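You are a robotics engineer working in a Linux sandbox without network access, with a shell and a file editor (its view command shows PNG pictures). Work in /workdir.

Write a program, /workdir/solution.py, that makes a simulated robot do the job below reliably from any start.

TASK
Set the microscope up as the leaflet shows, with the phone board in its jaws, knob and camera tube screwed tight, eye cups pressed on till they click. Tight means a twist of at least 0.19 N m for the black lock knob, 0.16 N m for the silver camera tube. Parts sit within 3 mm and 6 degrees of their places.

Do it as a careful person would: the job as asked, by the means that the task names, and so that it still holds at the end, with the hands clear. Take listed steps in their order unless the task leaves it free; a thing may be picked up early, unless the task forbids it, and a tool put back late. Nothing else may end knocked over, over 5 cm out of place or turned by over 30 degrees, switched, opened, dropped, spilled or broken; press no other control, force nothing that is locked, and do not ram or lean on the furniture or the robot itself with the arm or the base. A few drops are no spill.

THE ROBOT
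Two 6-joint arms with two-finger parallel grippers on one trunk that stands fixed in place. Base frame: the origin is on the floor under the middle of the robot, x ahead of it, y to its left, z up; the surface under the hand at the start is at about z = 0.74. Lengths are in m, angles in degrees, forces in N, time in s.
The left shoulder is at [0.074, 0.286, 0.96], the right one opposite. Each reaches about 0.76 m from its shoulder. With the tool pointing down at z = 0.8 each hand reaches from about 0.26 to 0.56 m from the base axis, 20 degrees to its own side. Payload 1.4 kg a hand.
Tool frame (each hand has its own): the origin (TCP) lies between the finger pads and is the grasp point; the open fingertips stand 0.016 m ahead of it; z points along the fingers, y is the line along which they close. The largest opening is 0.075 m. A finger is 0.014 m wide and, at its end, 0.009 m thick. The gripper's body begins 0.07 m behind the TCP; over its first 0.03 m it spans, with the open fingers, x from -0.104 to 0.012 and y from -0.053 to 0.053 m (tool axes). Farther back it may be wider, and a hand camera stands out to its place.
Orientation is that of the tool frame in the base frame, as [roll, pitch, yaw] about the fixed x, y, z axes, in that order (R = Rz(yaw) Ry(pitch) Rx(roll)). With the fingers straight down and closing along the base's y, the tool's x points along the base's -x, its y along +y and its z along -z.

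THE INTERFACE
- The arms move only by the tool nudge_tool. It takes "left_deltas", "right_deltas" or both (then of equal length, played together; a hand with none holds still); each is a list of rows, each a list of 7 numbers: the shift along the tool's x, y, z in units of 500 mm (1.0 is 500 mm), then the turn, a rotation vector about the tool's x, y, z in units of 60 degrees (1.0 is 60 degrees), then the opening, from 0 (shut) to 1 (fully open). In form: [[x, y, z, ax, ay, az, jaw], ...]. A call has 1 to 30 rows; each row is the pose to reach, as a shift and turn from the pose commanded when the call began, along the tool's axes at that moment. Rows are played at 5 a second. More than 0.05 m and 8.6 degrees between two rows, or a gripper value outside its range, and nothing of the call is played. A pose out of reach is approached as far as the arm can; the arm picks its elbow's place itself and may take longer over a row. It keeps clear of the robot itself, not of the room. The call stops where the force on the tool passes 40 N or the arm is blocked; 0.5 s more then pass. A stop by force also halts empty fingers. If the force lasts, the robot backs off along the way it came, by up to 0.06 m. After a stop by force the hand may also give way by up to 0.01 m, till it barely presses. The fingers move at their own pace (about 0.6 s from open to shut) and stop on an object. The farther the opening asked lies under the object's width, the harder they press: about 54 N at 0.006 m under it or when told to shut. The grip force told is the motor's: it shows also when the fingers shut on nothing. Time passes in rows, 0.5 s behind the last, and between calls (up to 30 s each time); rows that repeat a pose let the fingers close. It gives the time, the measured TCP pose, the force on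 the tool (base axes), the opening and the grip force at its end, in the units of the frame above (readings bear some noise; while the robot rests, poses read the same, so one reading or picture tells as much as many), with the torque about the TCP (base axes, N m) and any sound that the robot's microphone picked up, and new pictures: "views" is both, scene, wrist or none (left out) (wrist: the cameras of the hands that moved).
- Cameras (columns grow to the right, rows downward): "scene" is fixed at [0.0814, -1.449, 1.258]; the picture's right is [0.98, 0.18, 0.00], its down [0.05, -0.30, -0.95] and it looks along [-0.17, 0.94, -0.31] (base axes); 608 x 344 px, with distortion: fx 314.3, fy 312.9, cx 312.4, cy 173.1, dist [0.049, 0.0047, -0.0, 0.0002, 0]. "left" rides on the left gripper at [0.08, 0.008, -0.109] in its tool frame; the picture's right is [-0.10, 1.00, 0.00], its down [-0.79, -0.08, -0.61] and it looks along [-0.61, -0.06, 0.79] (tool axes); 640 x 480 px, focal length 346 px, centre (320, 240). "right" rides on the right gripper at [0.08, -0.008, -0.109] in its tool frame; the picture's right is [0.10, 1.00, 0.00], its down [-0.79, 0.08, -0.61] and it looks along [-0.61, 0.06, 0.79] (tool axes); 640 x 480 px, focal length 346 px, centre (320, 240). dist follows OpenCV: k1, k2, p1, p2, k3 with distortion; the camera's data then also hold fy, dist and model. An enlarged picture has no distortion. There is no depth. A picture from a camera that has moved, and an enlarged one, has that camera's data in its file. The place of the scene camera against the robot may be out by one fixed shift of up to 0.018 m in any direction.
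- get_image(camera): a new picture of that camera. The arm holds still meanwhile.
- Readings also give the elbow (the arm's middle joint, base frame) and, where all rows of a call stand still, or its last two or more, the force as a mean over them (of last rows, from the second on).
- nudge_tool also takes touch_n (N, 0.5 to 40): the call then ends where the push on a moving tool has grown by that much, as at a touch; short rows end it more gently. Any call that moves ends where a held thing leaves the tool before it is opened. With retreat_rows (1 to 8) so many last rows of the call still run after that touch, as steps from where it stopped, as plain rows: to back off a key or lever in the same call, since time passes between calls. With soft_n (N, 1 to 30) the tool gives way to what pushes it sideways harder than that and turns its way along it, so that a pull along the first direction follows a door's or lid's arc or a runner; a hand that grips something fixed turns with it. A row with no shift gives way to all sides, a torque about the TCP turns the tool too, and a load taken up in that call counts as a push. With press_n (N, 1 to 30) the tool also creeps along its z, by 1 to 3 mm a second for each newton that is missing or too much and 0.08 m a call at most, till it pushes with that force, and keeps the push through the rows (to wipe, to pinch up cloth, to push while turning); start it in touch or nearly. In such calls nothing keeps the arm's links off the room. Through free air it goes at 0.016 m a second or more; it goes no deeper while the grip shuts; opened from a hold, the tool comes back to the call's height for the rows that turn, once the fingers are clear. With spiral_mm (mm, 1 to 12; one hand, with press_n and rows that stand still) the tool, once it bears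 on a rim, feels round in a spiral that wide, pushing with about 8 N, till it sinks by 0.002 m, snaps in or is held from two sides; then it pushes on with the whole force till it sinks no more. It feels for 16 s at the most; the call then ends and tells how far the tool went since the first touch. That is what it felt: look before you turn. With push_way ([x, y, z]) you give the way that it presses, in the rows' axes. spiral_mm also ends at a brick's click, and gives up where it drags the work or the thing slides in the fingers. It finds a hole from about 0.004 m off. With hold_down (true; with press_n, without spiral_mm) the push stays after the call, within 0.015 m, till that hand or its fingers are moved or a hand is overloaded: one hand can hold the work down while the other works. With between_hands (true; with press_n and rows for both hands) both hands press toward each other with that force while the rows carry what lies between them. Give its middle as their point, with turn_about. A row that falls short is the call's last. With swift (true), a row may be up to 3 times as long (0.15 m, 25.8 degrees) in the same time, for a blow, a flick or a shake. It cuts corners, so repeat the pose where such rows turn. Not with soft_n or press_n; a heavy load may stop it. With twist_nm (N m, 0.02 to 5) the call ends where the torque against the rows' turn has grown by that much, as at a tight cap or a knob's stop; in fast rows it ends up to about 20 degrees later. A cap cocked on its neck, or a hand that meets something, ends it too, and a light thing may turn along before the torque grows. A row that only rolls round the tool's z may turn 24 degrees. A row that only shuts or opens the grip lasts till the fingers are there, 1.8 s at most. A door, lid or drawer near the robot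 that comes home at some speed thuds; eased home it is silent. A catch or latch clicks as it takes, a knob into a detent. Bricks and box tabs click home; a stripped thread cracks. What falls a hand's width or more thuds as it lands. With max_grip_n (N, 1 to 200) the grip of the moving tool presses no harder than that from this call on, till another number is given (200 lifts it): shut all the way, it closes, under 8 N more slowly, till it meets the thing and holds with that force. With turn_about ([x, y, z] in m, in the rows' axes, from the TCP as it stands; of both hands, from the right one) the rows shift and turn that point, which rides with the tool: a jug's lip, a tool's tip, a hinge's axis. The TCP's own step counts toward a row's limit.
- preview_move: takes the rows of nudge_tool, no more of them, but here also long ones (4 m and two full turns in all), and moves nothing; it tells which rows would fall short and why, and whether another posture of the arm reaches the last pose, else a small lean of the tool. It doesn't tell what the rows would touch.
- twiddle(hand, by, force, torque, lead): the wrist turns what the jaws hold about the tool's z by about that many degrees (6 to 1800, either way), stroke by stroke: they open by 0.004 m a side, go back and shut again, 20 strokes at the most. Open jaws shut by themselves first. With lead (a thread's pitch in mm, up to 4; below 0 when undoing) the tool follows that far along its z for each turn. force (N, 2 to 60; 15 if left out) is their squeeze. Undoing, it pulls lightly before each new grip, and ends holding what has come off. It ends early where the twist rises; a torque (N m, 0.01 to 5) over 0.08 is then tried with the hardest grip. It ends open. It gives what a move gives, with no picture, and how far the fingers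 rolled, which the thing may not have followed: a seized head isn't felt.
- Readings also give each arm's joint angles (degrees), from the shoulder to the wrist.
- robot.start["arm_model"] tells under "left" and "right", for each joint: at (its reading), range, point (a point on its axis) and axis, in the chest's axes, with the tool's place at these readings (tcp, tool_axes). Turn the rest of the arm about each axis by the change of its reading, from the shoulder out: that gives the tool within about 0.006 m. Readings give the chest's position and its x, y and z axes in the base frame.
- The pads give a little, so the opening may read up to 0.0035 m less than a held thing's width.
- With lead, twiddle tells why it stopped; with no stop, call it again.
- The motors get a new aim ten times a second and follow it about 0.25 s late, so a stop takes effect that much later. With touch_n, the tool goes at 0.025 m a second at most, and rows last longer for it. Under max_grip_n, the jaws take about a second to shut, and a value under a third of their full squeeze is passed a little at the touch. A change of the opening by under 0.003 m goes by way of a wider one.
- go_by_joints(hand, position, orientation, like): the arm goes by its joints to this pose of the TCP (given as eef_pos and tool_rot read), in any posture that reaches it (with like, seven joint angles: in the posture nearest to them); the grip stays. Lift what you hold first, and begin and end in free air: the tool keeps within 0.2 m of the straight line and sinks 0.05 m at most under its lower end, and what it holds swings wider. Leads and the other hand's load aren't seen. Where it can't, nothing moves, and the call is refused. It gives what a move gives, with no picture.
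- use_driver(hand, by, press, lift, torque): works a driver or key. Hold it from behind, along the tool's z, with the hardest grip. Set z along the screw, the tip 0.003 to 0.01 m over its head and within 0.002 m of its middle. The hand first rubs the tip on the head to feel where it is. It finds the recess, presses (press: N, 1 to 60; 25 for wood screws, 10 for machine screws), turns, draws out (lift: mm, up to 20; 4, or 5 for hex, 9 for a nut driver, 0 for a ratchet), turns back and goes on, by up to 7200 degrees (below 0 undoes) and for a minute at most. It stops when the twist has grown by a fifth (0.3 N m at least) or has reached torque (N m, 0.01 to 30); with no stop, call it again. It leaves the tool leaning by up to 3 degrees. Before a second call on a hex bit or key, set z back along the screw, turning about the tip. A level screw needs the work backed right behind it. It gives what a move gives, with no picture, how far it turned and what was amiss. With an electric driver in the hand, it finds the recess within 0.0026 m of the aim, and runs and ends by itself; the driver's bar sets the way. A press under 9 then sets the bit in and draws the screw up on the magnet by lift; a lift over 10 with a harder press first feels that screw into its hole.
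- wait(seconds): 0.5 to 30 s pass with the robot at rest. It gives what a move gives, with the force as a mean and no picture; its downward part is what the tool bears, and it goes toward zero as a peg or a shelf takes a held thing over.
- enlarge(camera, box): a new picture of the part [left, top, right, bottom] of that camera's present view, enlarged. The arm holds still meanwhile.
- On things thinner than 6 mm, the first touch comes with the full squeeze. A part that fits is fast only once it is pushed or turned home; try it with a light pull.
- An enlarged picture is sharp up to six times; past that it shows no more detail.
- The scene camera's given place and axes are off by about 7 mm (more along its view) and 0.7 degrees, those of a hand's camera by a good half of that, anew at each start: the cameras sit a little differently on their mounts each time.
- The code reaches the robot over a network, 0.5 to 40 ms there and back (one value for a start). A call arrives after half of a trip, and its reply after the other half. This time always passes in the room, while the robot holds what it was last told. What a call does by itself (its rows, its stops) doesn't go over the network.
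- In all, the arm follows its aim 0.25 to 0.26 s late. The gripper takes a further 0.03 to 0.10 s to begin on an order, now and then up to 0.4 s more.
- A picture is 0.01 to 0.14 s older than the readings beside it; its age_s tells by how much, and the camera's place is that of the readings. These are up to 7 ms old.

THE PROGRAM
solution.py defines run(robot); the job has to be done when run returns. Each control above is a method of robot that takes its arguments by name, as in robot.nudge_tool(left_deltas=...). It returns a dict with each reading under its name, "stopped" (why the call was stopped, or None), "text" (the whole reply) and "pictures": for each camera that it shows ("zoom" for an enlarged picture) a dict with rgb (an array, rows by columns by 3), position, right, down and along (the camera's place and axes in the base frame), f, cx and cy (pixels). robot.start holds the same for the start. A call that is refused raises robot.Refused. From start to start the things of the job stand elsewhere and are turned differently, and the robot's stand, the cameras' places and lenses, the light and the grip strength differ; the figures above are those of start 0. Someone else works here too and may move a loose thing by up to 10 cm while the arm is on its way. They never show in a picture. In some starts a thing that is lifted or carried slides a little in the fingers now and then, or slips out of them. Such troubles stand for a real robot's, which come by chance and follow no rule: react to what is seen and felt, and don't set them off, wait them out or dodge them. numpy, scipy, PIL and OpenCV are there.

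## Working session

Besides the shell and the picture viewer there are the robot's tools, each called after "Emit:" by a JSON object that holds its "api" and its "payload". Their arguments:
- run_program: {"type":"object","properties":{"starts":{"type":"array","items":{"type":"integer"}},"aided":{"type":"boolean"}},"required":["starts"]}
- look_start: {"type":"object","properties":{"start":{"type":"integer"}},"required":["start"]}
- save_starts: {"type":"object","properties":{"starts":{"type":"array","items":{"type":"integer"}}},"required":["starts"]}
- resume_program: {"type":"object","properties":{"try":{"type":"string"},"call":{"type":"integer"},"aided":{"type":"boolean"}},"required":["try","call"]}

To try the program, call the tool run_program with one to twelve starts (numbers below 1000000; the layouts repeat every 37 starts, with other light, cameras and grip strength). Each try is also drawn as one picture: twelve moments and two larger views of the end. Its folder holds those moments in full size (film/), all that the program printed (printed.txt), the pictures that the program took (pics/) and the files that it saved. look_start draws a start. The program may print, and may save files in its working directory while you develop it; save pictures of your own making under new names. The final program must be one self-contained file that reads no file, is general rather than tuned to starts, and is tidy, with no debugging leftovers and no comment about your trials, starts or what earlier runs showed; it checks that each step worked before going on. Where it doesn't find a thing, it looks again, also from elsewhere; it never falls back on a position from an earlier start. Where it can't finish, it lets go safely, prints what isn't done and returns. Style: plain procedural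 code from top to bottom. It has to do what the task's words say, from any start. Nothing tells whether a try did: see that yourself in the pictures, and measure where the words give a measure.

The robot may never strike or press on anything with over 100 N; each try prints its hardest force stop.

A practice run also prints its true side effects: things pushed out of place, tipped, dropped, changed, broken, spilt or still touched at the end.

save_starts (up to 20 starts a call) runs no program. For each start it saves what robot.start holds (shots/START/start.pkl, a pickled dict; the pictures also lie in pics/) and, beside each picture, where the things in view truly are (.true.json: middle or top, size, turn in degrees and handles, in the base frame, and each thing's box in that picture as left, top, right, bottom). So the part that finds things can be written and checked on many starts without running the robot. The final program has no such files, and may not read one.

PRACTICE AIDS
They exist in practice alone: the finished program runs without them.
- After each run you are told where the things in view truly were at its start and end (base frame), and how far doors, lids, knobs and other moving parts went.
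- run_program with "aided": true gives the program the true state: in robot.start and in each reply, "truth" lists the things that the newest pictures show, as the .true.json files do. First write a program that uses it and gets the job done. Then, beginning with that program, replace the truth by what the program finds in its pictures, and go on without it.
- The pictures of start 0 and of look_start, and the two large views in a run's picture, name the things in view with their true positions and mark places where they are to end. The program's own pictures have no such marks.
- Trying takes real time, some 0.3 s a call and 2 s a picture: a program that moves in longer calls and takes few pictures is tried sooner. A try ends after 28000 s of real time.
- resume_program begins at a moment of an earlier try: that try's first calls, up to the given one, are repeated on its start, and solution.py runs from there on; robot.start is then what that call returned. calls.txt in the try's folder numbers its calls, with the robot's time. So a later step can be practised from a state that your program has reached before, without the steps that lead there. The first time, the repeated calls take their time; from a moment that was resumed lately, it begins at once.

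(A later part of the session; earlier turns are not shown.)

```bash
cd /workdir && cat src/40_fit.py src/50_world.py
```

```text
# ----------------------------------------------------------------------------------------------
# Seeing: the shapes' edges are laid over a picture and pulled onto the edges found there
# ----------------------------------------------------------------------------------------------

def make_view(picture, camera):
    """A picture with its camera's pose. Colours are kept as brightness and two colour differences."""
    rgb = picture["rgb"].astype(np.float32)
    return {"rgb": picture["rgb"], "tones": cv2.GaussianBlur(tones_of(rgb), (0, 0), 0.7), "camera": camera,
            "f": float(picture["f"]), "centre": np.array([picture["cx"], picture["cy"]], float) - 0.5,
            "size": np.array(rgb.shape[1::-1])}


def tones_of(rgb):
    mix = np.array([[0.333, 0.6, -0.35], [0.334, -0.6, -0.35], [0.333, 0.0, 0.7]], np.float32)
    return (np.sqrt(rgb + 6) * 20).astype(np.float32) @ mix


def project(view, local):
    return local[..., :2] / np.maximum(local[..., 2:], 1e-3) * view["f"] + view["centre"]


def rays_of(view, pixels):
    return np.concatenate([(pixels - view["centre"]) / view["f"], np.ones(pixels.shape[:-1] + (1,))], -1)


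def in_frame(view, pixels, border=3):
    (x, y), (width, height) = np.moveaxis(pixels, -1, 0), view["size"] - 1
    return np.minimum(np.minimum(x, width - x), np.minimum(y, height - y)) >= border


def sample(image, pixels):
    flat = pixels.reshape(len(pixels), -1, 2).astype(np.float32)
    values = cv2.remap(image, flat, None, cv2.INTER_LINEAR, borderMode=cv2.BORDER_REPLICATE)
    return values.reshape(pixels.shape[:-1] + image.shape[2:])


def cast(scene, rays):
    """Depth, paint, normal and owner of what each ray meets first; scene lists (shape, pose in the camera)."""
    depth, paint = np.full(len(rays), np.inf), np.full(len(rays), PAINT["table"])
    normal, owner = np.zeros((len(rays), 3)), np.full(len(rays), -1)
    ways = unit(rays)
    for index, (shape, at) in enumerate(scene):
        middle = apply(at, shape["middle"])
        near = np.flatnonzero(middle @ middle - np.maximum(ways @ middle, 0) ** 2 < shape["radius"] ** 2)
        if not len(near):
            continue
        corners, normals = apply(at, shape["points"])[shape["faces"]], shape["normals"] @ at[:3, :3].T
        offsets = (normals * corners[:, 0]).sum(1)
        front = np.flatnonzero(offsets < 0)
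        walls = np.cross(corners[front], np.roll(corners[front], -1, 1)).astype(np.float32)
        some = rays[near].astype(np.float32)
        inside = some @ walls[:, 0].T <= 0
        for k in (1, 2, 3):
            inside &= some @ walls[:, k].T <= 0
        ray, face = np.nonzero(inside)
        ray, face = near[ray], front[face]
        hit = offsets[face] / np.minimum((rays[ray] * normals[face]).sum(1), -1e-9)
        np.minimum.at(depth, ray, hit)
        first = hit == depth[ray]
        ray, face = ray[first], face[first]
        paint[ray], normal[ray], owner[ray] = shape["paints"][face], normals[face], index
    return depth, paint, normal, owner


def outline(view, scene, index, most=350):
    """Points along the visible edges of one member of the scene, with the change of colour due across them."""
    shape, at = scene[index]
    points = apply(at, shape["points"])
    front = ((shape["normals"] @ at[:3, :3].T) * points[shape["faces"][:, 0]]).sum(1) < 0
    a, b = front[shape["sides"]].T
    ends = points[shape["edges"]]
    flat = project(view, ends)
    outside = ((flat < 0).all(1) | (flat > view["size"]).all(1)).any(1)
    edges = np.flatnonzero(((a != b) | (a & shape["sharp"])) & (ends[..., 2] > 0.02).all(1) & ~outside)
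    lengths = np.minimum(norm(flat[edges, 1] - flat[edges, 0]), 900)
    if lengths.sum() < 12:
        return None
    run = np.cumsum(lengths)
    gap = max(2.0, run[-1] / (2.5 * most))
    marks = np.arange(0.7, run[-1], gap)
    which = np.searchsorted(run, marks)
    edges, part = edges[which], 1 - (run[which] - marks) / lengths[which]
    local = ends[edges, 0] + part[:, None] * (ends[edges, 1] - ends[edges, 0])
    pixels = project(view, local)
    across = unit(flat[edges, 1] - flat[edges, 0])[:, ::-1] * [1, -1]
    keep = in_frame(view, pixels)
    if keep.sum() < 6:
        return None
    edges, part, local, pixels, across = (v[keep] for v in (edges, part, local, pixels, across))
    wide = 2 + 0.0015 * view["f"] / np.maximum(local[:, 2:], 0.05)
    probes = np.stack([pixels, pixels - 1.2 * across, pixels + 1.2 * across, pixels - wide * across, pixels + wide * across])
    depth, paint, normal, owner = (v.reshape(5, len(pixels), *v.shape[1:])
                                   for v in cast(scene, rays_of(view, probes).reshape(-1, 3)))
    clear = depth[0] > local[:, 2] - 0.0006
    seam = (paint[1] == paint[2]) & ((normal[1] * normal[2]).sum(1) > 0.93) & \
        (np.abs(np.minimum(depth[1], 9) - np.minimum(depth[2], 9)) < 0.004)
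    hidden = ((owner != index) & (depth < local[:, 2] - 0.002))[1:].any(0)
    if shape["paints"][0] == PAINT["hand"]:
        hidden |= (owner[1] == owner[2]) | (apply(inverse(at), local)[:, 2] < -0.045)
    else:
        hidden |= (paint[1:] == PAINT["hand"]).any(0) & np.isin(paint[1:3], (PAINT["black"], PAINT["hand"])).all(0)
    keep = clear & ~seam & ~hidden & (owner[1:3] == index).any(0)
    if keep.sum() < 6:
        return None
    tones = tones_of(PALETTE)
    return {"points": apply(inverse(at), local[keep]), "pixels": pixels[keep], "across": across[keep],
            "change": (tones[paint[2]] - tones[paint[1]])[keep], "edges": edges[keep], "part": part[keep],
            "border": (owner[1] != owner[2])[keep], "length": keep.sum() * gap,
            "shown": keep.sum() / (keep | (hidden & ~seam)).sum() * in_frame(view, project(view, points), 0).mean()}


def edge_strength(slopes, change):
    """How well slopes of colour across an edge agree with the change that is due there."""
    due = norm(change)[:, None]
    along = (slopes * unit(change)[:, None]).sum(-1)
    size = norm(slopes)
    return np.where(due > 45, np.maximum(along, 0) * np.clip(along / (size + 1e-6), 0, 1), size)


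def find_edges(view, line, reach):
    """For each outline point, the three best edges within reach across it: their offsets and their worth."""
    steps = np.arange(-reach - 2, reach + 3.0)
    along = line["across"][:, ::-1] * [1, -1]
    spots = line["pixels"][:, None] + steps[:, None] * line["across"][:, None]
    profile = sum(sample(view["tones"], spots + k * along[:, None]) for k in (-1.5, 0, 1.5)) / 3
    strength = edge_strength((profile[:, 2:] - profile[:, :-2]) / 2, line["change"])
    before, peak, after = strength[:, :-2], strength[:, 1:-1], strength[:, 2:]
    offsets = steps[2:-2] + 0.5 * (after - before) / np.maximum(2 * peak - before - after, 1e-6)
    enough = np.maximum(0.06 * norm(line["change"]), 2.5)[:, None]
    worth = np.where((peak > before) & (peak >= after) & (peak > 0.9) & in_frame(view, spots[:, 2:-2], 1),
                     peak ** 2 / (peak ** 2 + enough ** 2), 0)
    best = np.argsort(-worth, 1)[:, :3]
    return np.clip(np.take_along_axis(offsets, best, 1), -99, 99), np.take_along_axis(worth, best, 1)


def find_shift(view, line, reach, doubt):
    """The shift of the whole outline that meets the most edges, told in the form of find_edges."""
    step = max(2, int(reach / 12))
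    slopes = cv2.GaussianBlur(view["tones"], (0, 0), 0.6 * step)
    right, down = (cv2.Sobel(slopes, -1, *order, scale=step / 8) for order in ((1, 0), (0, 1)))
    grid = np.arange(-(reach // step), reach // step + 1) * step
    shifts = np.stack(np.meshgrid(grid, grid), -1).reshape(-1, 2)
    few = slice(None, None, len(line["pixels"]) // 120 + 1)
    spots, across, change = line["pixels"][few, None] + shifts, line["across"][few, None], line["change"][few]
    strength = edge_strength(sample(right, spots) * across[..., :1] + sample(down, spots) * across[..., 1:], change)
    enough = np.maximum(0.1 * norm(change), 3)[:, None]
    met = np.where(in_frame(view, spots), strength / (strength + enough), 0.15)
    score = np.average(met, 0, sureness(change)) - 0.01 * (norm(shifts) / doubt) ** 2
    return (line["across"] @ shifts[score.argmax()])[:, None], np.ones((len(line["pixels"]), 1))


def sureness(change):
    """Edges between two colours are sure to show; those between faces of one colour may not."""
    return np.clip(norm(change) / 90, 0.3, 1)


def edge_slopes(view, line, at):
    """How the outline's points move across their edges for a small motion of the thing in its own axes."""
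    local = apply(at, line["points"])
    pull = np.c_[line["across"], -(line["across"] * local[:, :2]).sum(1) / local[:, 2]] * view["f"] / local[:, 2:]
    own = pull @ at[:3, :3]
    return np.c_[own, np.cross(line["points"], own)]


def edge_misses(view, line, at, found, scale):
    """Each outline point's miss in pixels to the edge that suits it best, and the weight of that pair."""
    moved = ((project(view, apply(at, line["points"])) - line["pixels"]) * line["across"]).sum(1)
    misses = found[0] - moved[:, None]
    weights = found[1] / (1 + (misses / scale) ** 2) ** 2
    pick = weights.argmax(1)[:, None]
    return np.take_along_axis(misses, pick, 1)[:, 0], np.take_along_axis(weights, pick, 1)[:, 0]


def match(view, scene, index, spread, most=200):
    """Fits one member of the scene, whose pose is known to within spread, to the picture's edges."""
    shape, start = scene[index]
    scene, at, prior = list(scene), start, np.linalg.inv(spread)
    line = outline(view, scene, index, most // 2)
    if line is None:
        return None
    slopes = edge_slopes(view, line, at)
    doubt = np.sqrt(np.percentile(((slopes @ spread) * slopes).sum(1), 80))
    grain = np.hypot(0.7, 0.00025 * view["f"] / max(apply(at, shape["middle"])[2], 0.05))
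    stages = [(0, 6)] * int(doubt > 2.5 * grain) + [(18, 8)] * int(doubt > 10 * grain) + \
        [(8, 4)] * int(doubt > 1.5 * grain) + [(4, 2), (2.5, 1.2)]
    for reach, scale in stages:
        found = find_edges(view, line, round(reach * grain)) if reach else \
            find_shift(view, line, int(min(3 * doubt, 130)), doubt)
        for _ in range(4):
            miss, weight = edge_misses(view, line, at, found, scale * grain)
            slopes = edge_slopes(view, line, at)
            trust = weight * min(1, 70 / len(miss)) / (0.6 * scale * grain) ** 2
            information, pull = slopes.T @ (slopes * trust[:, None]), slopes.T @ (trust * miss)
            step = np.linalg.solve(information + prior, pull - prior @ to_twist(inverse(start) @ at))
            at = at @ from_twist(step)
        scene[index] = shape, at
        line = outline(view, scene, index, most)
        if line is None:
            return None
    weight = edge_misses(view, line, at, find_edges(view, line, round(2.5 * grain)), 2 * grain)[1]
    moved = to_twist(inverse(start) @ at)
    softer = np.linalg.inv(np.eye(6) + information @ model_spread(shape, at))
    tempered = np.linalg.solve(softer @ information + prior, softer @ (information + prior) @ moved)
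    slid = norm(project(view, apply(at, line["points"])) - project(view, apply(start, line["points"]))).mean()
    return {"at": at, "information": softer @ information, "moved": tempered, "surprise": np.sqrt(tempered @ prior @ tempered),
            "fit": np.average(weight, weights=sureness(line["change"])), "shown": line["shown"],
            "length": line["length"], "slid": slid}


def model_spread(shape, at):
    """How far a fit is out because the shape is not quite the thing's; its distance, told by its size, is out most."""
    middle = apply(at, shape["middle"])
    spread = np.diag([0.0001 ** 2] * 3 + [(0.00025 / shape["radius"]) ** 2] * 3)
    spread[:3, :3] += np.outer(middle, middle) * (0.0004 / shape["radius"]) ** 2
    to_own = adjoint(inverse(at) @ pose(None, middle))
    return to_own @ spread @ to_own.T


# ----------------------------------------------------------------------------------------------
# The world as believed: one Kalman filter over the arms' errors and the poses of all things
# ----------------------------------------------------------------------------------------------

# An arm's share of the filter: joint offsets, the joints' give under weight, errors of the present posture,
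# the camera's seat on its mount and the arm's seat on the trunk. Each thing has six slots, in its own axes.
OFFSET, GIVE, DRIFT, MOUNT, SEAT = (slice(k, k + 6) for k in range(0, 30, 6))
ARM_SLOTS = 30
DRIFT_SD = np.radians([0.15, 0.12, 0.12, 0.16, 0.22, 0.25])
LAG = np.array([0.3, 1.05, 0.7, 1.0, 0.8, 0.7])  # degrees by which friction makes each joint trail its aim
ARM_MEAN = np.radians(np.r_[np.zeros(6), 0, 0.05, 0.06, 0.7, 1.1, 1.0, np.zeros(12), 0, 0, 0, 0, -1, 0])
ARM_SD = np.r_[np.radians([2.2] * 6), np.radians([1e-3, 0.06, 0.06, 0.25, 0.3, 0.3]), DRIFT_SD,
               0.0023, 0.0023, 0.005, np.radians([0.3] * 3), 0.006, 0.005, 0.005, np.radians([0.3, 0.5, 1e-3])]


def spread_of(across, up, tilt, spin):
    """A covariance from standard deviations in mm and degrees, about a vertical axis."""
    return np.diag(np.r_[np.array([across, across, up]) * MM, np.radians([tilt, tilt, spin])] ** 2)


def upright_spread(shape, at, *sizes):
    """Such a covariance about a thing's middle, in the thing's own axes."""
    to_own = adjoint(inverse(at) @ pose(None, apply(at, shape["middle"])))
    return to_own @ spread_of(*sizes) @ to_own.T


def tool_read(reading, hand):
    return pose(Rotation.from_euler("xyz", reading[hand + "_tool_rot"], degrees=True).as_matrix(), reading[hand + "_eef_pos"])


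def camera_read(picture):
    u, _, v = np.linalg.svd(np.array([picture["right"], picture["down"], picture["along"]]).T)
    return pose(u @ v, picture["position"])


def new_world(robot):
    kinds = [*KINDS, *PAIRS]
    things = [{"slot": 2 * ARM_SLOTS + 6 * k, "kind": kind, "shape": shape_of(kind), "at": np.eye(4), "on": None,
               "lost": True, "fitted": False, "sunk": 0.0} for k, kind in enumerate(kinds)]
    world = {"robot": robot, "things": things, "floor": TABLE,
             "spread": np.diag(np.r_[ARM_SD, ARM_SD, np.zeros(6 * len(kinds))] ** 2)}
    for k, hand in enumerate(HANDS):
        tool = tool_read(robot.start, hand)
        q = joints_for(hand, tool)
        world[hand] = {"slot": k * ARM_SLOTS, "errors": ARM_MEAN.copy(), "read": q, "aim": q, "jaw": 1.0,
                       "width": robot.start[hand + "_width"], "load": 0.0, "adrift": True, "failures": [], "lag": LAG.copy(),
                       "mount": inverse(tool) @ camera_read(robot.start["pictures"][hand])}
    return world


def slots(owner, part=slice(0, 6)):
    return slice(owner["slot"] + part.start, owner["slot"] + part.stop)


def joint_errors(world, hand, q):
    """By how many degrees the joints truly stand beyond their readings."""
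    arm = world[hand]
    errors = arm["errors"]
    return np.degrees(errors[OFFSET] + errors[DRIFT] + errors[GIVE] * weight_torques(hand, q, arm["load"]))


def true_joints(world, hand):
    return world[hand]["read"] + joint_errors(world, hand, world[hand]["read"])


def seat_of(world, hand):
    """The small motion that takes the arm from where it is built to where it truly is."""
    return shoulder_of(hand) @ from_twist(world[hand]["errors"][SEAT]) @ inverse(shoulder_of(hand))


def tool_of(world, hand):
    return seat_of(world, hand) @ forward(hand, true_joints(world, hand))


def mount_of(world, hand):
    return world[hand]["mount"] @ from_twist(world[hand]["errors"][MOUNT])


def camera_of(world, hand):
    return tool_of(world, hand) @ mount_of(world, hand)


def place_of(world, thing):
    """The pose in the base frame of a tool, or of a thing, whose own pose is kept relative to what it is on."""
    if thing in HANDS:
        return tool_of(world, thing)
    return place_of(world, thing["on"]) @ thing["at"] if thing["on"] else thing["at"]


def motion_of(world, thing):
    """How a tool or a thing moves, in its own axes, with the filter's values."""
    motion = np.zeros((6, len(world["spread"])))
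    if thing in HANDS:
        arm, back = world[thing], inverse(tool_of(world, thing))
        joints = adjoint(back @ seat_of(world, thing)) @ joint_motions(thing, true_joints(world, thing))[0]
        motion[:, slots(arm, SEAT)] = adjoint(back @ shoulder_of(thing))
        motion[:, slots(arm, OFFSET)] = motion[:, slots(arm, DRIFT)] = joints
        motion[:, slots(arm, GIVE)] = joints * weight_torques(thing, arm["read"], arm["load"])
        return motion
    if thing["on"]:
        motion = adjoint(inverse(thing["at"])) @ motion_of(world, thing["on"])
    motion[:, slots(thing)] = np.eye(6)
    return motion


def camera_motion(world, hand):
    motion = adjoint(inverse(mount_of(world, hand))) @ motion_of(world, hand)
    motion[:, slots(world[hand], MOUNT)] = np.eye(6)
    return motion


def present(world, *kinds):
    """The things whose places are known, of all kinds or of these."""
    return [thing for thing in world["things"] if not thing["lost"] and thing["kind"] in (kinds or KINDS)]


def middle_of(world, thing):
    return apply(place_of(world, thing), thing["shape"]["middle"])


def put_thing(world, thing, at, spread, on=None):
    """Forgets what was known of a thing's pose and begins anew."""
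    thing.update(at=at, on=on, lost=False)
    world["spread"][slots(thing)] = world["spread"][:, slots(thing)] = 0
    world["spread"][slots(thing), slots(thing)] = spread


def hand_over(world, thing, on):
    """From now on a thing rides on this hand or thing, or on none, from where it is believed to be."""
    place, motion = place_of(world, thing), motion_of(world, thing)
    thing.update(on=on, at=inverse(place_of(world, on)) @ place if on else place)
    if on:
        motion -= adjoint(inverse(thing["at"])) @ motion_of(world, on)
    world["spread"][slots(thing)] = motion @ world["spread"]
    world["spread"][:, slots(thing)] = world["spread"] @ motion.T


def suppose(world, thing, at, spread):
    """Takes in that a thing must be near this pose, as far as the spread, in the pose's axes, says."""
    motion = np.zeros((6, len(world["spread"])))
    motion[:, slots(thing)] = np.eye(6)
    before = world["spread"][slots(thing), slots(thing)]
    learn(world, motion, np.linalg.inv(spread), before @ np.linalg.solve(before + spread, to_twist(inverse(thing["at"]) @ at)))


def loosen(world, thing, *sizes):
    """Admits that a thing may have moved by so much."""
    spread = upright_spread(thing["shape"], place_of(world, thing), *sizes)
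    world["spread"][slots(thing), slots(thing)] += spread


def note_joints(world, hand, q):
    """Takes over a new reading; the errors of the old posture fade with the distance gone."""
    arm = world[hand]
    gone = np.abs(q - arm["read"])
    kept = np.exp(-gone.max() / 90) * (1 - 0.25 * np.minimum(gone, 1))
    drift = slots(arm, DRIFT)
    arm["read"] = q
    arm["errors"][DRIFT] *= kept
    world["spread"][drift] *= kept[:, None]
    world["spread"][:, drift] *= kept
    world["spread"][drift, drift] += np.diag((1 - kept ** 2) * DRIFT_SD ** 2)


def learn(world, motion, information, moved):
    """The filter's step for a measured small motion, which already allows for what was known before."""
    spread = world["spread"]
    link = spread @ motion.T
    before = motion @ link
    change = link @ np.linalg.solve(before + np.eye(6) * 1e-12, moved)
    spread -= link @ np.linalg.solve(np.eye(6) + information @ before, information) @ link.T
    world["spread"] = (spread + spread.T) / 2
    for hand in HANDS:
        world[hand]["errors"] += change[slots(world[hand], slice(0, ARM_SLOTS))]
    for thing in world["things"]:
        thing["at"] = thing["at"] @ from_twist(change[slots(thing)])


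def scene_of(world, view, things):
    """These things and then the hand that took the picture, in the axes of its camera."""
    back, tool = inverse(view["camera"]), inverse(mount_of(world, view["hand"]))
    return [(thing["shape"], back @ place_of(world, thing)) for thing in things] + \
        [(fingers_at(round(view["width"] / MM * 10)), tool), (palm_shape(), tool)]


def in_sight(view, shape, at):
    """The radius in pixels at which a thing shows, or 0."""
    middle = apply(at, shape["middle"])
    size = view["f"] * shape["radius"] / max(middle[2], 0.02)
    return size * (middle[2] > 0.02 and in_frame(view, project(view, middle), -size))


def study(world, view, first=(), others=True):
    """Fits the things in a picture one by one and learns from each; gives the fits by the things' slots."""
    hand, fits = view["hand"], {}
    view["camera"] = camera_of(world, hand)
    things = [t for t in present(world) if in_sight(view, t["shape"], inverse(view["camera"]) @ place_of(world, t))]
    distance = [norm(middle_of(world, t) - view["camera"][:3, 3]) for t in things]
    wanted = [k for k, t in enumerate(things) if t in first]
    rest = [k for k in np.argsort(distance) if others and k not in wanted and distance[k] < 0.5 and
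            things[k]["kind"] in LANDMARKS and things[k]["on"] not in HANDS]
    for k in sorted(wanted + rest[:5], key=lambda k: -things[k]["shape"]["radius"]):
        thing, scene = things[k], scene_of(world, view, things)
        motion = motion_of(world, thing) - adjoint(inverse(scene[k][1])) @ camera_motion(world, hand)
        fit = fits[thing["slot"]] = match(view, scene, k, motion @ world["spread"] @ motion.T + np.eye(6) * 1e-12)
        if believable(fit) and (k in wanted or fit["surprise"] < 3.5):
            learn(world, motion, fit["information"], fit["moved"])
            view["camera"] = camera_of(world, hand)
    return fits


def believable(fit):
    return fit is not None and fit["fit"] > 0.5 and fit["surprise"] < 6 and fit["length"] > 50


def study_fingers(world, view):
    """The fingers in a picture tell where its camera sits on the hand."""
    hand = view["hand"]
    view["camera"] = camera_of(world, hand)
    scene = scene_of(world, view, [])
    motion = np.zeros((6, len(world["spread"])))
    motion[:, slots(world[hand], MOUNT)] = -adjoint(inverse(scene[0][1]))
    fit = match(view, scene, 0, motion @ world["spread"] @ motion.T, 400)
    if believable(fit):
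        learn(world, motion, fit["information"], fit["moved"])
    return fit
```

```bash
cd /workdir && cat src/60_search.py
```

```text
# ----------------------------------------------------------------------------------------------
# Finding things: poses on a grid are rated by colours and edges, and the best ones are fitted
# ----------------------------------------------------------------------------------------------

def add_maps(view):
    """At half size: how much each pixel looks like each paint, and how near it is to an edge of each direction."""
    rgb = cv2.pyrDown(view["rgb"]).astype(np.float32)
    least = np.minimum.reduce(cv2.split(rgb))
    low, high = np.percentile(least, (80, 96))
    rgb = rgb * np.float32(PALETTE[PAINT["table"]] / np.median(rgb[(least >= low) & (least <= high)], 0)) + 8
    mean = rgb @ np.full(3, 1 / 3, np.float32)
    tints, paints = rgb / mean[..., None] - 1, []
    for name, colour in zip(COLOURS, np.float32(PALETTE + 8)):
        tint, light = colour / colour.mean() - 1, np.log(mean / colour.mean())
        depth = np.clip(tints @ tint / (tint @ tint + 1e-6), 0.6, 1.7)
        off_tint = norm(tints - depth[..., None] * tint) / ((0.16 if name == "black" else 0.08) + 0.16 * norm(tint))
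        darkest = {"black": -3, "silver": -1.1, "blue": -1, "white": -0.3, "table": -0.25, "foam": -0.3}.get(name, -0.7)
        paints.append(np.exp(-off_tint ** 2 / 2 - (light - np.clip(light, darkest, 0.5)) ** 2 / 0.06))
    right, down = (cv2.Sobel(view["tones"], -1, *order, scale=1 / 8) for order in ((1, 0), (0, 1)))
    xx, yy, xy = (np.einsum("...i,...i", *pair) for pair in ((right, right), (down, down), (right, down)))
    level, slant = (xx - yy) / (xx + yy + 5), 2 * xy / (xx + yy + 5)
    edges = [np.uint8(np.maximum(cv2.addWeighted(level, np.cos(a), slant, np.sin(a), 0), 0) * 255) for a in np.arange(8) * np.pi / 4]
    view["paints"] = np.uint8(np.array(paints) * 255)
    view["edges"] = {size: np.array([cv2.blur(cv2.dilate(e, np.ones((size, size), np.uint8)), (3, 3))[::2, ::2] for e in edges])
                     for size in (5, 11)}


def add_known(world, view, things):
    """At half size: how far off the known things and the hand are, and where they account for the colour seen."""
    if "paints" not in view:
        add_maps(view)
    pixels = np.stack(np.meshgrid(*(np.arange(3.0, n, 8) for n in view["size"])), -1)
    depth, paint, _, owner = (v.reshape(*pixels.shape[:2], -1).repeat(4, 0).repeat(4, 1)[..., 0]
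                              for v in cast(scene_of(world, view, things), rays_of(view, pixels).reshape(-1, 3)))
    view["depth"] = np.pad(np.float32(np.minimum(depth, 9))[1:-1, 1:-1], 1)
    view["known"] = np.isin(owner, [k for k, t in enumerate(things) if t["kind"] in ("leaflet", "carton")]) | (owner >= len(things))
    for p in np.unique(paint[owner >= 0]):
        view["known"] |= (cv2.dilate(np.uint8((paint == p) & (owner >= 0)), None, iterations=3) > 0) & (view["paints"][p] > 100)


def half_pixels(view, x, y, z):
    """Where points in the camera's axes fall in the half-size maps, as one number each."""
    (cx, cy), (width, height) = view["centre"].tolist(), (view["size"] // 2).tolist()
    scale = view["f"] / 2 / np.maximum(z, 0.01)
    return np.int32(np.clip(y * scale + (cy + 1) / 2, 0, height - 1)) * width + np.int32(np.clip(x * scale + (cx + 1) / 2, 0, width - 1))


@functools.cache
def template(kind, round_about, down):
    """Edge points with their directions, and points on faces with their paints, as seen from one side."""
    shape = shape_of(kind)
    view = {"f": 500.0, "centre": np.array([319.5, 319.5]), "size": np.array([640, 640])}
    at = shift(z=max(0.35, 3 * shape["radius"])) @ turn("y", 180 - 15 * down) @ turn("z", -20 * round_about) @ \
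        shift(*-shape["middle"])
    line, rng = outline(view, [(shape, at)], 0, 120), np.random.default_rng(0)
    weights = np.cumsum(sureness(line["change"]) + 0.3 * line["border"])
    picked = np.searchsorted(weights, (np.arange(48) * 0.618034 % 1) * weights[-1])
    ends = shape["points"][shape["edges"][line["edges"][picked]]]
    rays = rays_of(view, np.stack(np.meshgrid(*np.linspace(line["pixels"].min(0), line["pixels"].max(0), 50).T), -1))
    depth, paint = cast([(shape, at)], rays.reshape(-1, 3))[:2]
    grid = paint.reshape(50, 50).astype(np.uint8)
    inner = (cv2.erode(grid, None) == cv2.dilate(grid, None)).ravel()
    weights = np.isfinite(depth) * (inner + 0.01)
    weights /= np.maximum(np.bincount(paint, weights)[paint], 2) ** 0.75
    spots = rng.choice(len(paint), 24, p=weights / weights.sum())
    faces = apply(inverse(at), rays.reshape(-1, 3)[spots] * depth[spots, None])
    return np.float32(faces.T), paint[spots], np.float32(line["points"][picked].T), np.float32(unit(ends[:, 1] - ends[:, 0]).T)


def rate(view, kind, poses, fine):
    """For many poses of a thing: the shares of its edges and of its colours that are there, and the share in sight."""
    local = np.float32(inverse(view["camera"]) @ poses)
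    spin, place, n = local[:, :3, :3], local[:, :3, 3:], 48 if fine else 16
    way = -np.einsum("ni,nij->nj", apply(local, shape_of(kind)["middle"]), spin)
    sides = np.round(np.degrees(np.arctan2(way[:, 1], way[:, 0])) / 20) % 18 * 13 + np.round(np.degrees(np.arccos(unit(way)[:, 2])) / 15)
    sides, which = np.unique(sides.astype(int), return_inverse=True)
    faces, paints, points, tangents = (np.array(v) for v in zip(*(template(kind, *divmod(int(s), 13)) for s in sides)))
    x, y, z = np.moveaxis(spin @ faces[which, :, :n // 2] + place, 1, 0)
    spots = half_pixels(view, x, y, z)
    seen = np.float32(view["depth"].take(spots) > z - 0.015)
    colours = np.einsum("ij,ij->i", view["paints"].take(paints[which, :n // 2] * view["depth"].size + spots), seen)
    shown = seen @ np.ones(n // 2, np.float32)
    colours, edges = colours / 255 / (shown + 0.2), np.zeros(len(poses))
    some = np.flatnonzero(colours > 0.45)
    x, y, z = np.moveaxis(spin[some] @ points[which[some], :, :n] + place[some], 1, 0)
    dx, dy, dz = np.moveaxis(spin[some] @ tangents[which[some], :, :n], 1, 0)
    spots = half_pixels(view, x, y, z)
    seen = np.float32(view["depth"].take(spots) > z - 0.015)
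    normal = np.int32(np.arctan2(dx * z - x * dz, y * dz - dy * z) * (8 / np.pi) + 8.5) % 8
    met = view["edges"][5 if fine else 11].take(normal * view["depth"].size + spots)
    edges[some] = np.einsum("ij,ij->i", met, seen) / 255 / (seen @ np.ones(n, np.float32) + 1)
    return edges, colours, shown / (n // 2)


def view_worth(views, places, radius):
    """How good each picture is for a thing of this radius at each of these places."""
    worth = []
    for view in views:
        local = apply(inverse(view["camera"]), places)
        x, y, z = local.T[:, None] + 0.7 * radius * np.array([[0, 1, -1, 0, 0], [0, 0, 0, 1, -1], [0] * 5])[..., None]
        seen = view["depth"].take(half_pixels(view, x, y, z)) > np.maximum(z - radius - 0.03, 0.01)
        worth.append(seen.mean(0) ** 3 / np.maximum(norm(local), 0.2 + radius) ** 2)
    return np.array(worth)


def rate_all(views, kind, poses, fine, count):
    """The ratings of many poses, each from the pictures that show its place best."""
    shape = shape_of(kind)
    places, which = np.unique(np.round(apply(poses, shape["middle"]) / 0.02).astype(int) @ [1, 1000, 1000000],
                              return_index=True, return_inverse=True)[1:]
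    worth = view_worth(views, apply(poses[places], shape["middle"]), shape["radius"])
    worth *= worth >= np.sort(worth, 0)[-min(count, len(views))]
    total, weight = np.zeros(len(poses)), np.zeros(len(poses))
    for view, good in zip(views, worth):
        chosen = np.flatnonzero(good[which] > 0.3)
        for some in np.array_split(chosen, len(chosen) // 5000 + 1) if len(chosen) else ():
            edges, colours, seen = rate(view, kind, poses[some], fine)
            total[some] += edges * colours * seen ** 2
            weight[some] += seen ** 2
    return total / (weight + 0.1)


def floor_at(world, places):
    """The height of the table, or of the tray or the base on it, under these places."""
    floor = np.full(len(places), TABLE)
    for thing in present(world, "tray", "base"):
        _, _, half, _, high = thing["shape"]["solids"][0]
        floor[(np.abs(apply(inverse(thing["at"]), places)[:, :2]) < half).all(1)] = TABLE + high
    return floor


def likely_places(views, kind, region, step):
    """The places on a grid near which some picture shows the thing's main colour beside an edge."""
    shape = shape_of(kind)
    places = np.stack(np.meshgrid(*(np.arange(low, high, step) for low, high in region), [TABLE + 0.015]), -1).reshape(-1, 3)
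    main = np.bincount(shape["paints"][shape["skin_faces"]]).argmax()
    worth = view_worth(views, places, 0.01)
    worth *= worth >= np.sort(worth, 0)[-min(2, len(views))]
    likely = np.zeros(len(places), bool)
    size = np.ones((min(int(shape["radius"] * 700), 90) + 3,) * 2, np.uint8)
    for view, good in zip(views, worth > 0):
        if good.any():
            near = np.minimum(cv2.dilate(view["paints"][main] * ~view["known"], None), view["edges"][5].max(0))
            spots = half_pixels(view, *apply(inverse(view["camera"]), places[good]).T)
            likely[good] |= cv2.dilate(cv2.blur(near, (3, 3)), size).take(spots) > 130
    return places[likely]


def distinct(kind, poses, scores, count, apart):
    """The best poses that differ from each other by so many metres at some corner."""
    shape = shape_of(kind)
    marks = shape["middle"] + np.vstack([np.zeros(3), np.eye(3) * shape["radius"] * 0.6])
    order = np.argsort(-scores)[:4000]
    alike = likenesses(kind)
    marks = marks[[0, 3]] if len(alike) > 2 else marks
    spots, kept = apply(poses[order], marks), []
    while len(order) and len(kept) < count:
        kept.append(order[0])
        others = (norm(spots[:, None] - apply(poses[order[0]] @ alike[:2], marks)).max(2) > apart).all(1)
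        order, spots = order[others], spots[others]
    return poses[kept], scores[kept]


def candidates(world, views, kind, region, rests, count, spread=3):
    """The poses in a region at which a thing of this kind most seems to lie."""
    shape = shape_of(kind)
    step = 0.004 + 0.07 * shape["radius"]
    places = likely_places(views, kind, region, step)
    places[:, 2] = floor_at(world, places) if shape["radius"] < 0.1 else TABLE
    found, ratings = [np.zeros((0, 4, 4))], [np.zeros(0)]
    for rest in rests if len(places) else ():
        alike = KINDS[kind][1] if abs(rest[2, 2]) > 0.999 else 1
        gap = min(np.degrees(1.6 * step / shape["radius"]), 24)
        spins = turn("z", np.arange(0, 360 / alike, gap if alike <= 2 else 360))
        poses = (shift(*places.T)[:, None] @ (spins @ rest)).reshape(-1, 4, 4)
        poses = distinct(kind, poses, rate_all(views, kind, poses, False, min(spread, 2)), 40, 2 * step)[0]
        nudges = np.stack(np.meshgrid(*[np.linspace(-0.9, 0.9, 5)] * 2, np.linspace(-0.8, 0.8, 5 if alike <= 2 else 1)), -1).reshape(-1, 3)
        pivots = pose(None, apply(poses, shape["middle"]))[:, None]
        poses = (pivots @ shift(*nudges.T[:2] * step) @ turn("z", nudges[:, 2] * gap) @ inverse(pivots) @ poses[:, None]).reshape(-1, 4, 4)
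        found.append(poses)
    for tray in present(world, "tray"):
        found += [tray["at"] @ mm(*at, foot) @ turn("z", np.arange(4) * 90.0) for kinds, at, _, foot in TRAY_HOLES if kind in kinds]
    poses = np.concatenate(found)
    if not len(poses):
        return []
    poses, ratings = distinct(kind, poses, rate_all(views, kind, poses, True, spread), 3 * count, 0.25 * shape["radius"] + 0.003)
    free = [k for k, at in enumerate(poses) if unclaimed(world, kind, at)][:count]
    return [poses[k] for k in free if ratings[k] > max(0.15, 0.6 * ratings[free[0]])]


def judge(world, views, kind, at, others, sizes=(3, 2, 3, 6), count=3):
    """Fits a supposed thing to its best pictures; gives a score of up to 1 and the fitted pose."""
    shape = shape_of(kind)
    worth = view_worth(views, apply(at, shape["middle"])[None], shape["radius"])[:, 0]
    total, weight, best = 0.0, 0.12, (0.0, at)
    for k in np.argsort(-worth)[:count]:
        view = views[k]
        back = inverse(view["camera"])
        fit = worth[k] > 0.3 and match(view, [(shape, back @ at)] + scene_of(world, view, others), 0,
                                       upright_spread(shape, at, *sizes), 80)
        if fit:
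            fitted = view["camera"] @ fit["at"]
            _, colours, seen = rate(view, kind, fitted[None], True)
            score = fit["fit"] * colours[0] * np.exp(-max(fit["surprise"] - 2.5, 0) / 4)
            total, weight = total + score * seen[0] ** 2, weight + seen[0] ** 2
            best = max(best, (score * seen[0], fitted), key=lambda pair: pair[0])
    return total / weight, best[1]


def solid_distance(shape, points):
    """How far points, given in a thing's axes, lie outside its plain solids."""
    least = np.full(points.shape[:-1], np.inf)
    for at, form, half, low, high in shape["solids"]:
        p = apply(inverse(at), points)
        out = np.abs(p[..., :2]) - half if form == "square" else norm(p[..., :2])[..., None] - half[0]
        out = np.concatenate([out, np.abs(p[..., 2:] - (low + high) / 2) - (high - low) / 2], -1)
        least = np.minimum(least, norm(np.maximum(out, 0)) + np.minimum(out.max(-1), 0))
    return least


def overlap(world, shape, at, thing):
    """The share of either of two things' surfaces that lies in the other."""
    between = inverse(place_of(world, thing)) @ at
    if norm(apply(between, shape["middle"]) - thing["shape"]["middle"]) > shape["radius"] + thing["shape"]["radius"]:
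        return 0.0
    return max((solid_distance(thing["shape"], apply(between, shape["skin"])) < 0.001).mean(),
               (solid_distance(shape, apply(inverse(between), thing["shape"]["skin"])) < 0.001).mean())


def unclaimed(world, kind, at):
    """Whether no known thing is where this one would be; the tray and the base may hold a part of it."""
    return all(overlap(world, shape_of(kind), at, thing) < (0.45 if thing["kind"] in ("tray", "base", "stand") else 0.12)
               for thing in present(world))


def settle(world, thing, guess, fitted, across):
    """Enters a found thing; one that was found upright is taken to stand level at the height of its support."""
    shape = thing["shape"]
    if guess[2, 2] > 0.999 and fitted[2, 2] > 0.99:
        middle = np.r_[apply(fitted, shape["middle"])[:2], apply(guess, shape["middle"])[2]]
        at, sizes = pose(None, middle) @ turn("z", heading(fitted)) @ shift(*-shape["middle"]), (across, 0.4, 0.3, 5)
    elif angle_between(guess[2, :3], fitted[2, :3]) < 6:
        at, sizes = shift(z=apply(guess, shape["middle"])[2] - apply(fitted, shape["middle"])[2]) @ fitted, (across, 0.8, 2.5, 5)
    else:
        at, sizes = fitted, (across, 2.5, 5, 5)
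    put_thing(world, thing, at, upright_spread(shape, at, *sizes))
    lowest = apply(at, shape["points"])[:, 2].min()
    thing["sunk"] = max(floor_at(world, at[None, :3, 3])[0] - lowest, 0.0) * (thing["kind"] not in ("tray", "base"))
    if thing["kind"] == "board" and abs(lowest - TABLE - STAND_HEIGHT * MM) < 0.002:
        stand = next(t for t in world["things"] if t["kind"] == "stand")
        put_thing(world, stand, at @ mm(z=-STAND_HEIGHT), spread_of(0.1, 0.1, 0.1, 0.1))


def search(world, views, kinds, region, any_way=False, rough=False):
    """Looks for the missing things of these kinds in the pictures, the surest first; gives those that it found."""
    found = []
    for _ in range(3):
        missing = {t["kind"]: t for t in world["things"] if t["lost"] and t["kind"] in kinds}
        if not missing or not views:
            break
        known, guesses, before = present(world), [], len(found)
        for view in views:
            add_known(world, view, known)
        for kind in missing:
            rests = rest_poses(kind) if any_way or kind in TOP_HEAVY else [shift(*-shape_of(kind)["middle"][:2])]
            rests = rests + [mm(z=STAND_HEIGHT)] * (kind == "board")
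            for guess in candidates(world, views, kind, region, rests, 4 + 4 * (len(rests) > 2), 1 if rough else 3):
                score, fitted = judge(world, views, kind, guess, known, *(((12, 12, 4, 6), 1) if rough else ((3, 2, 3, 6), 3)))
                guesses.append((score * (1 if guess[2, 2] > 0.999 or kind in TOP_HEAVY else 0.85), kind, guess, fitted))
        for score, kind, guess, fitted in sorted(guesses, key=lambda g: -g[0]):
            thing = next((t for t in world["things"] if t["lost"] and t["kind"] == kind), None)
            if thing and score > (0.15 if kind in BYSTANDERS else 0.3) and unclaimed(world, kind, fitted):
                settle(world, thing, guess, guess if rough else fitted, 25 if rough else 4)
                found.append(thing)
        if len(found) == before:
            break
    return found


def review(world, views, things):
    """Learns from earlier pictures where these things are, and then places those pictures' cameras anew."""
    now = {hand: world[hand]["read"] for hand in HANDS}
    for view in views:
        note_joints(world, view["hand"], view["q"])
        study(world, view, things, others=False)
    for view in views:
        note_joints(world, view["hand"], view["q"])
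        view["camera"] = camera_of(world, view["hand"])
    for hand in HANDS:
        note_joints(world, hand, now[hand])
```

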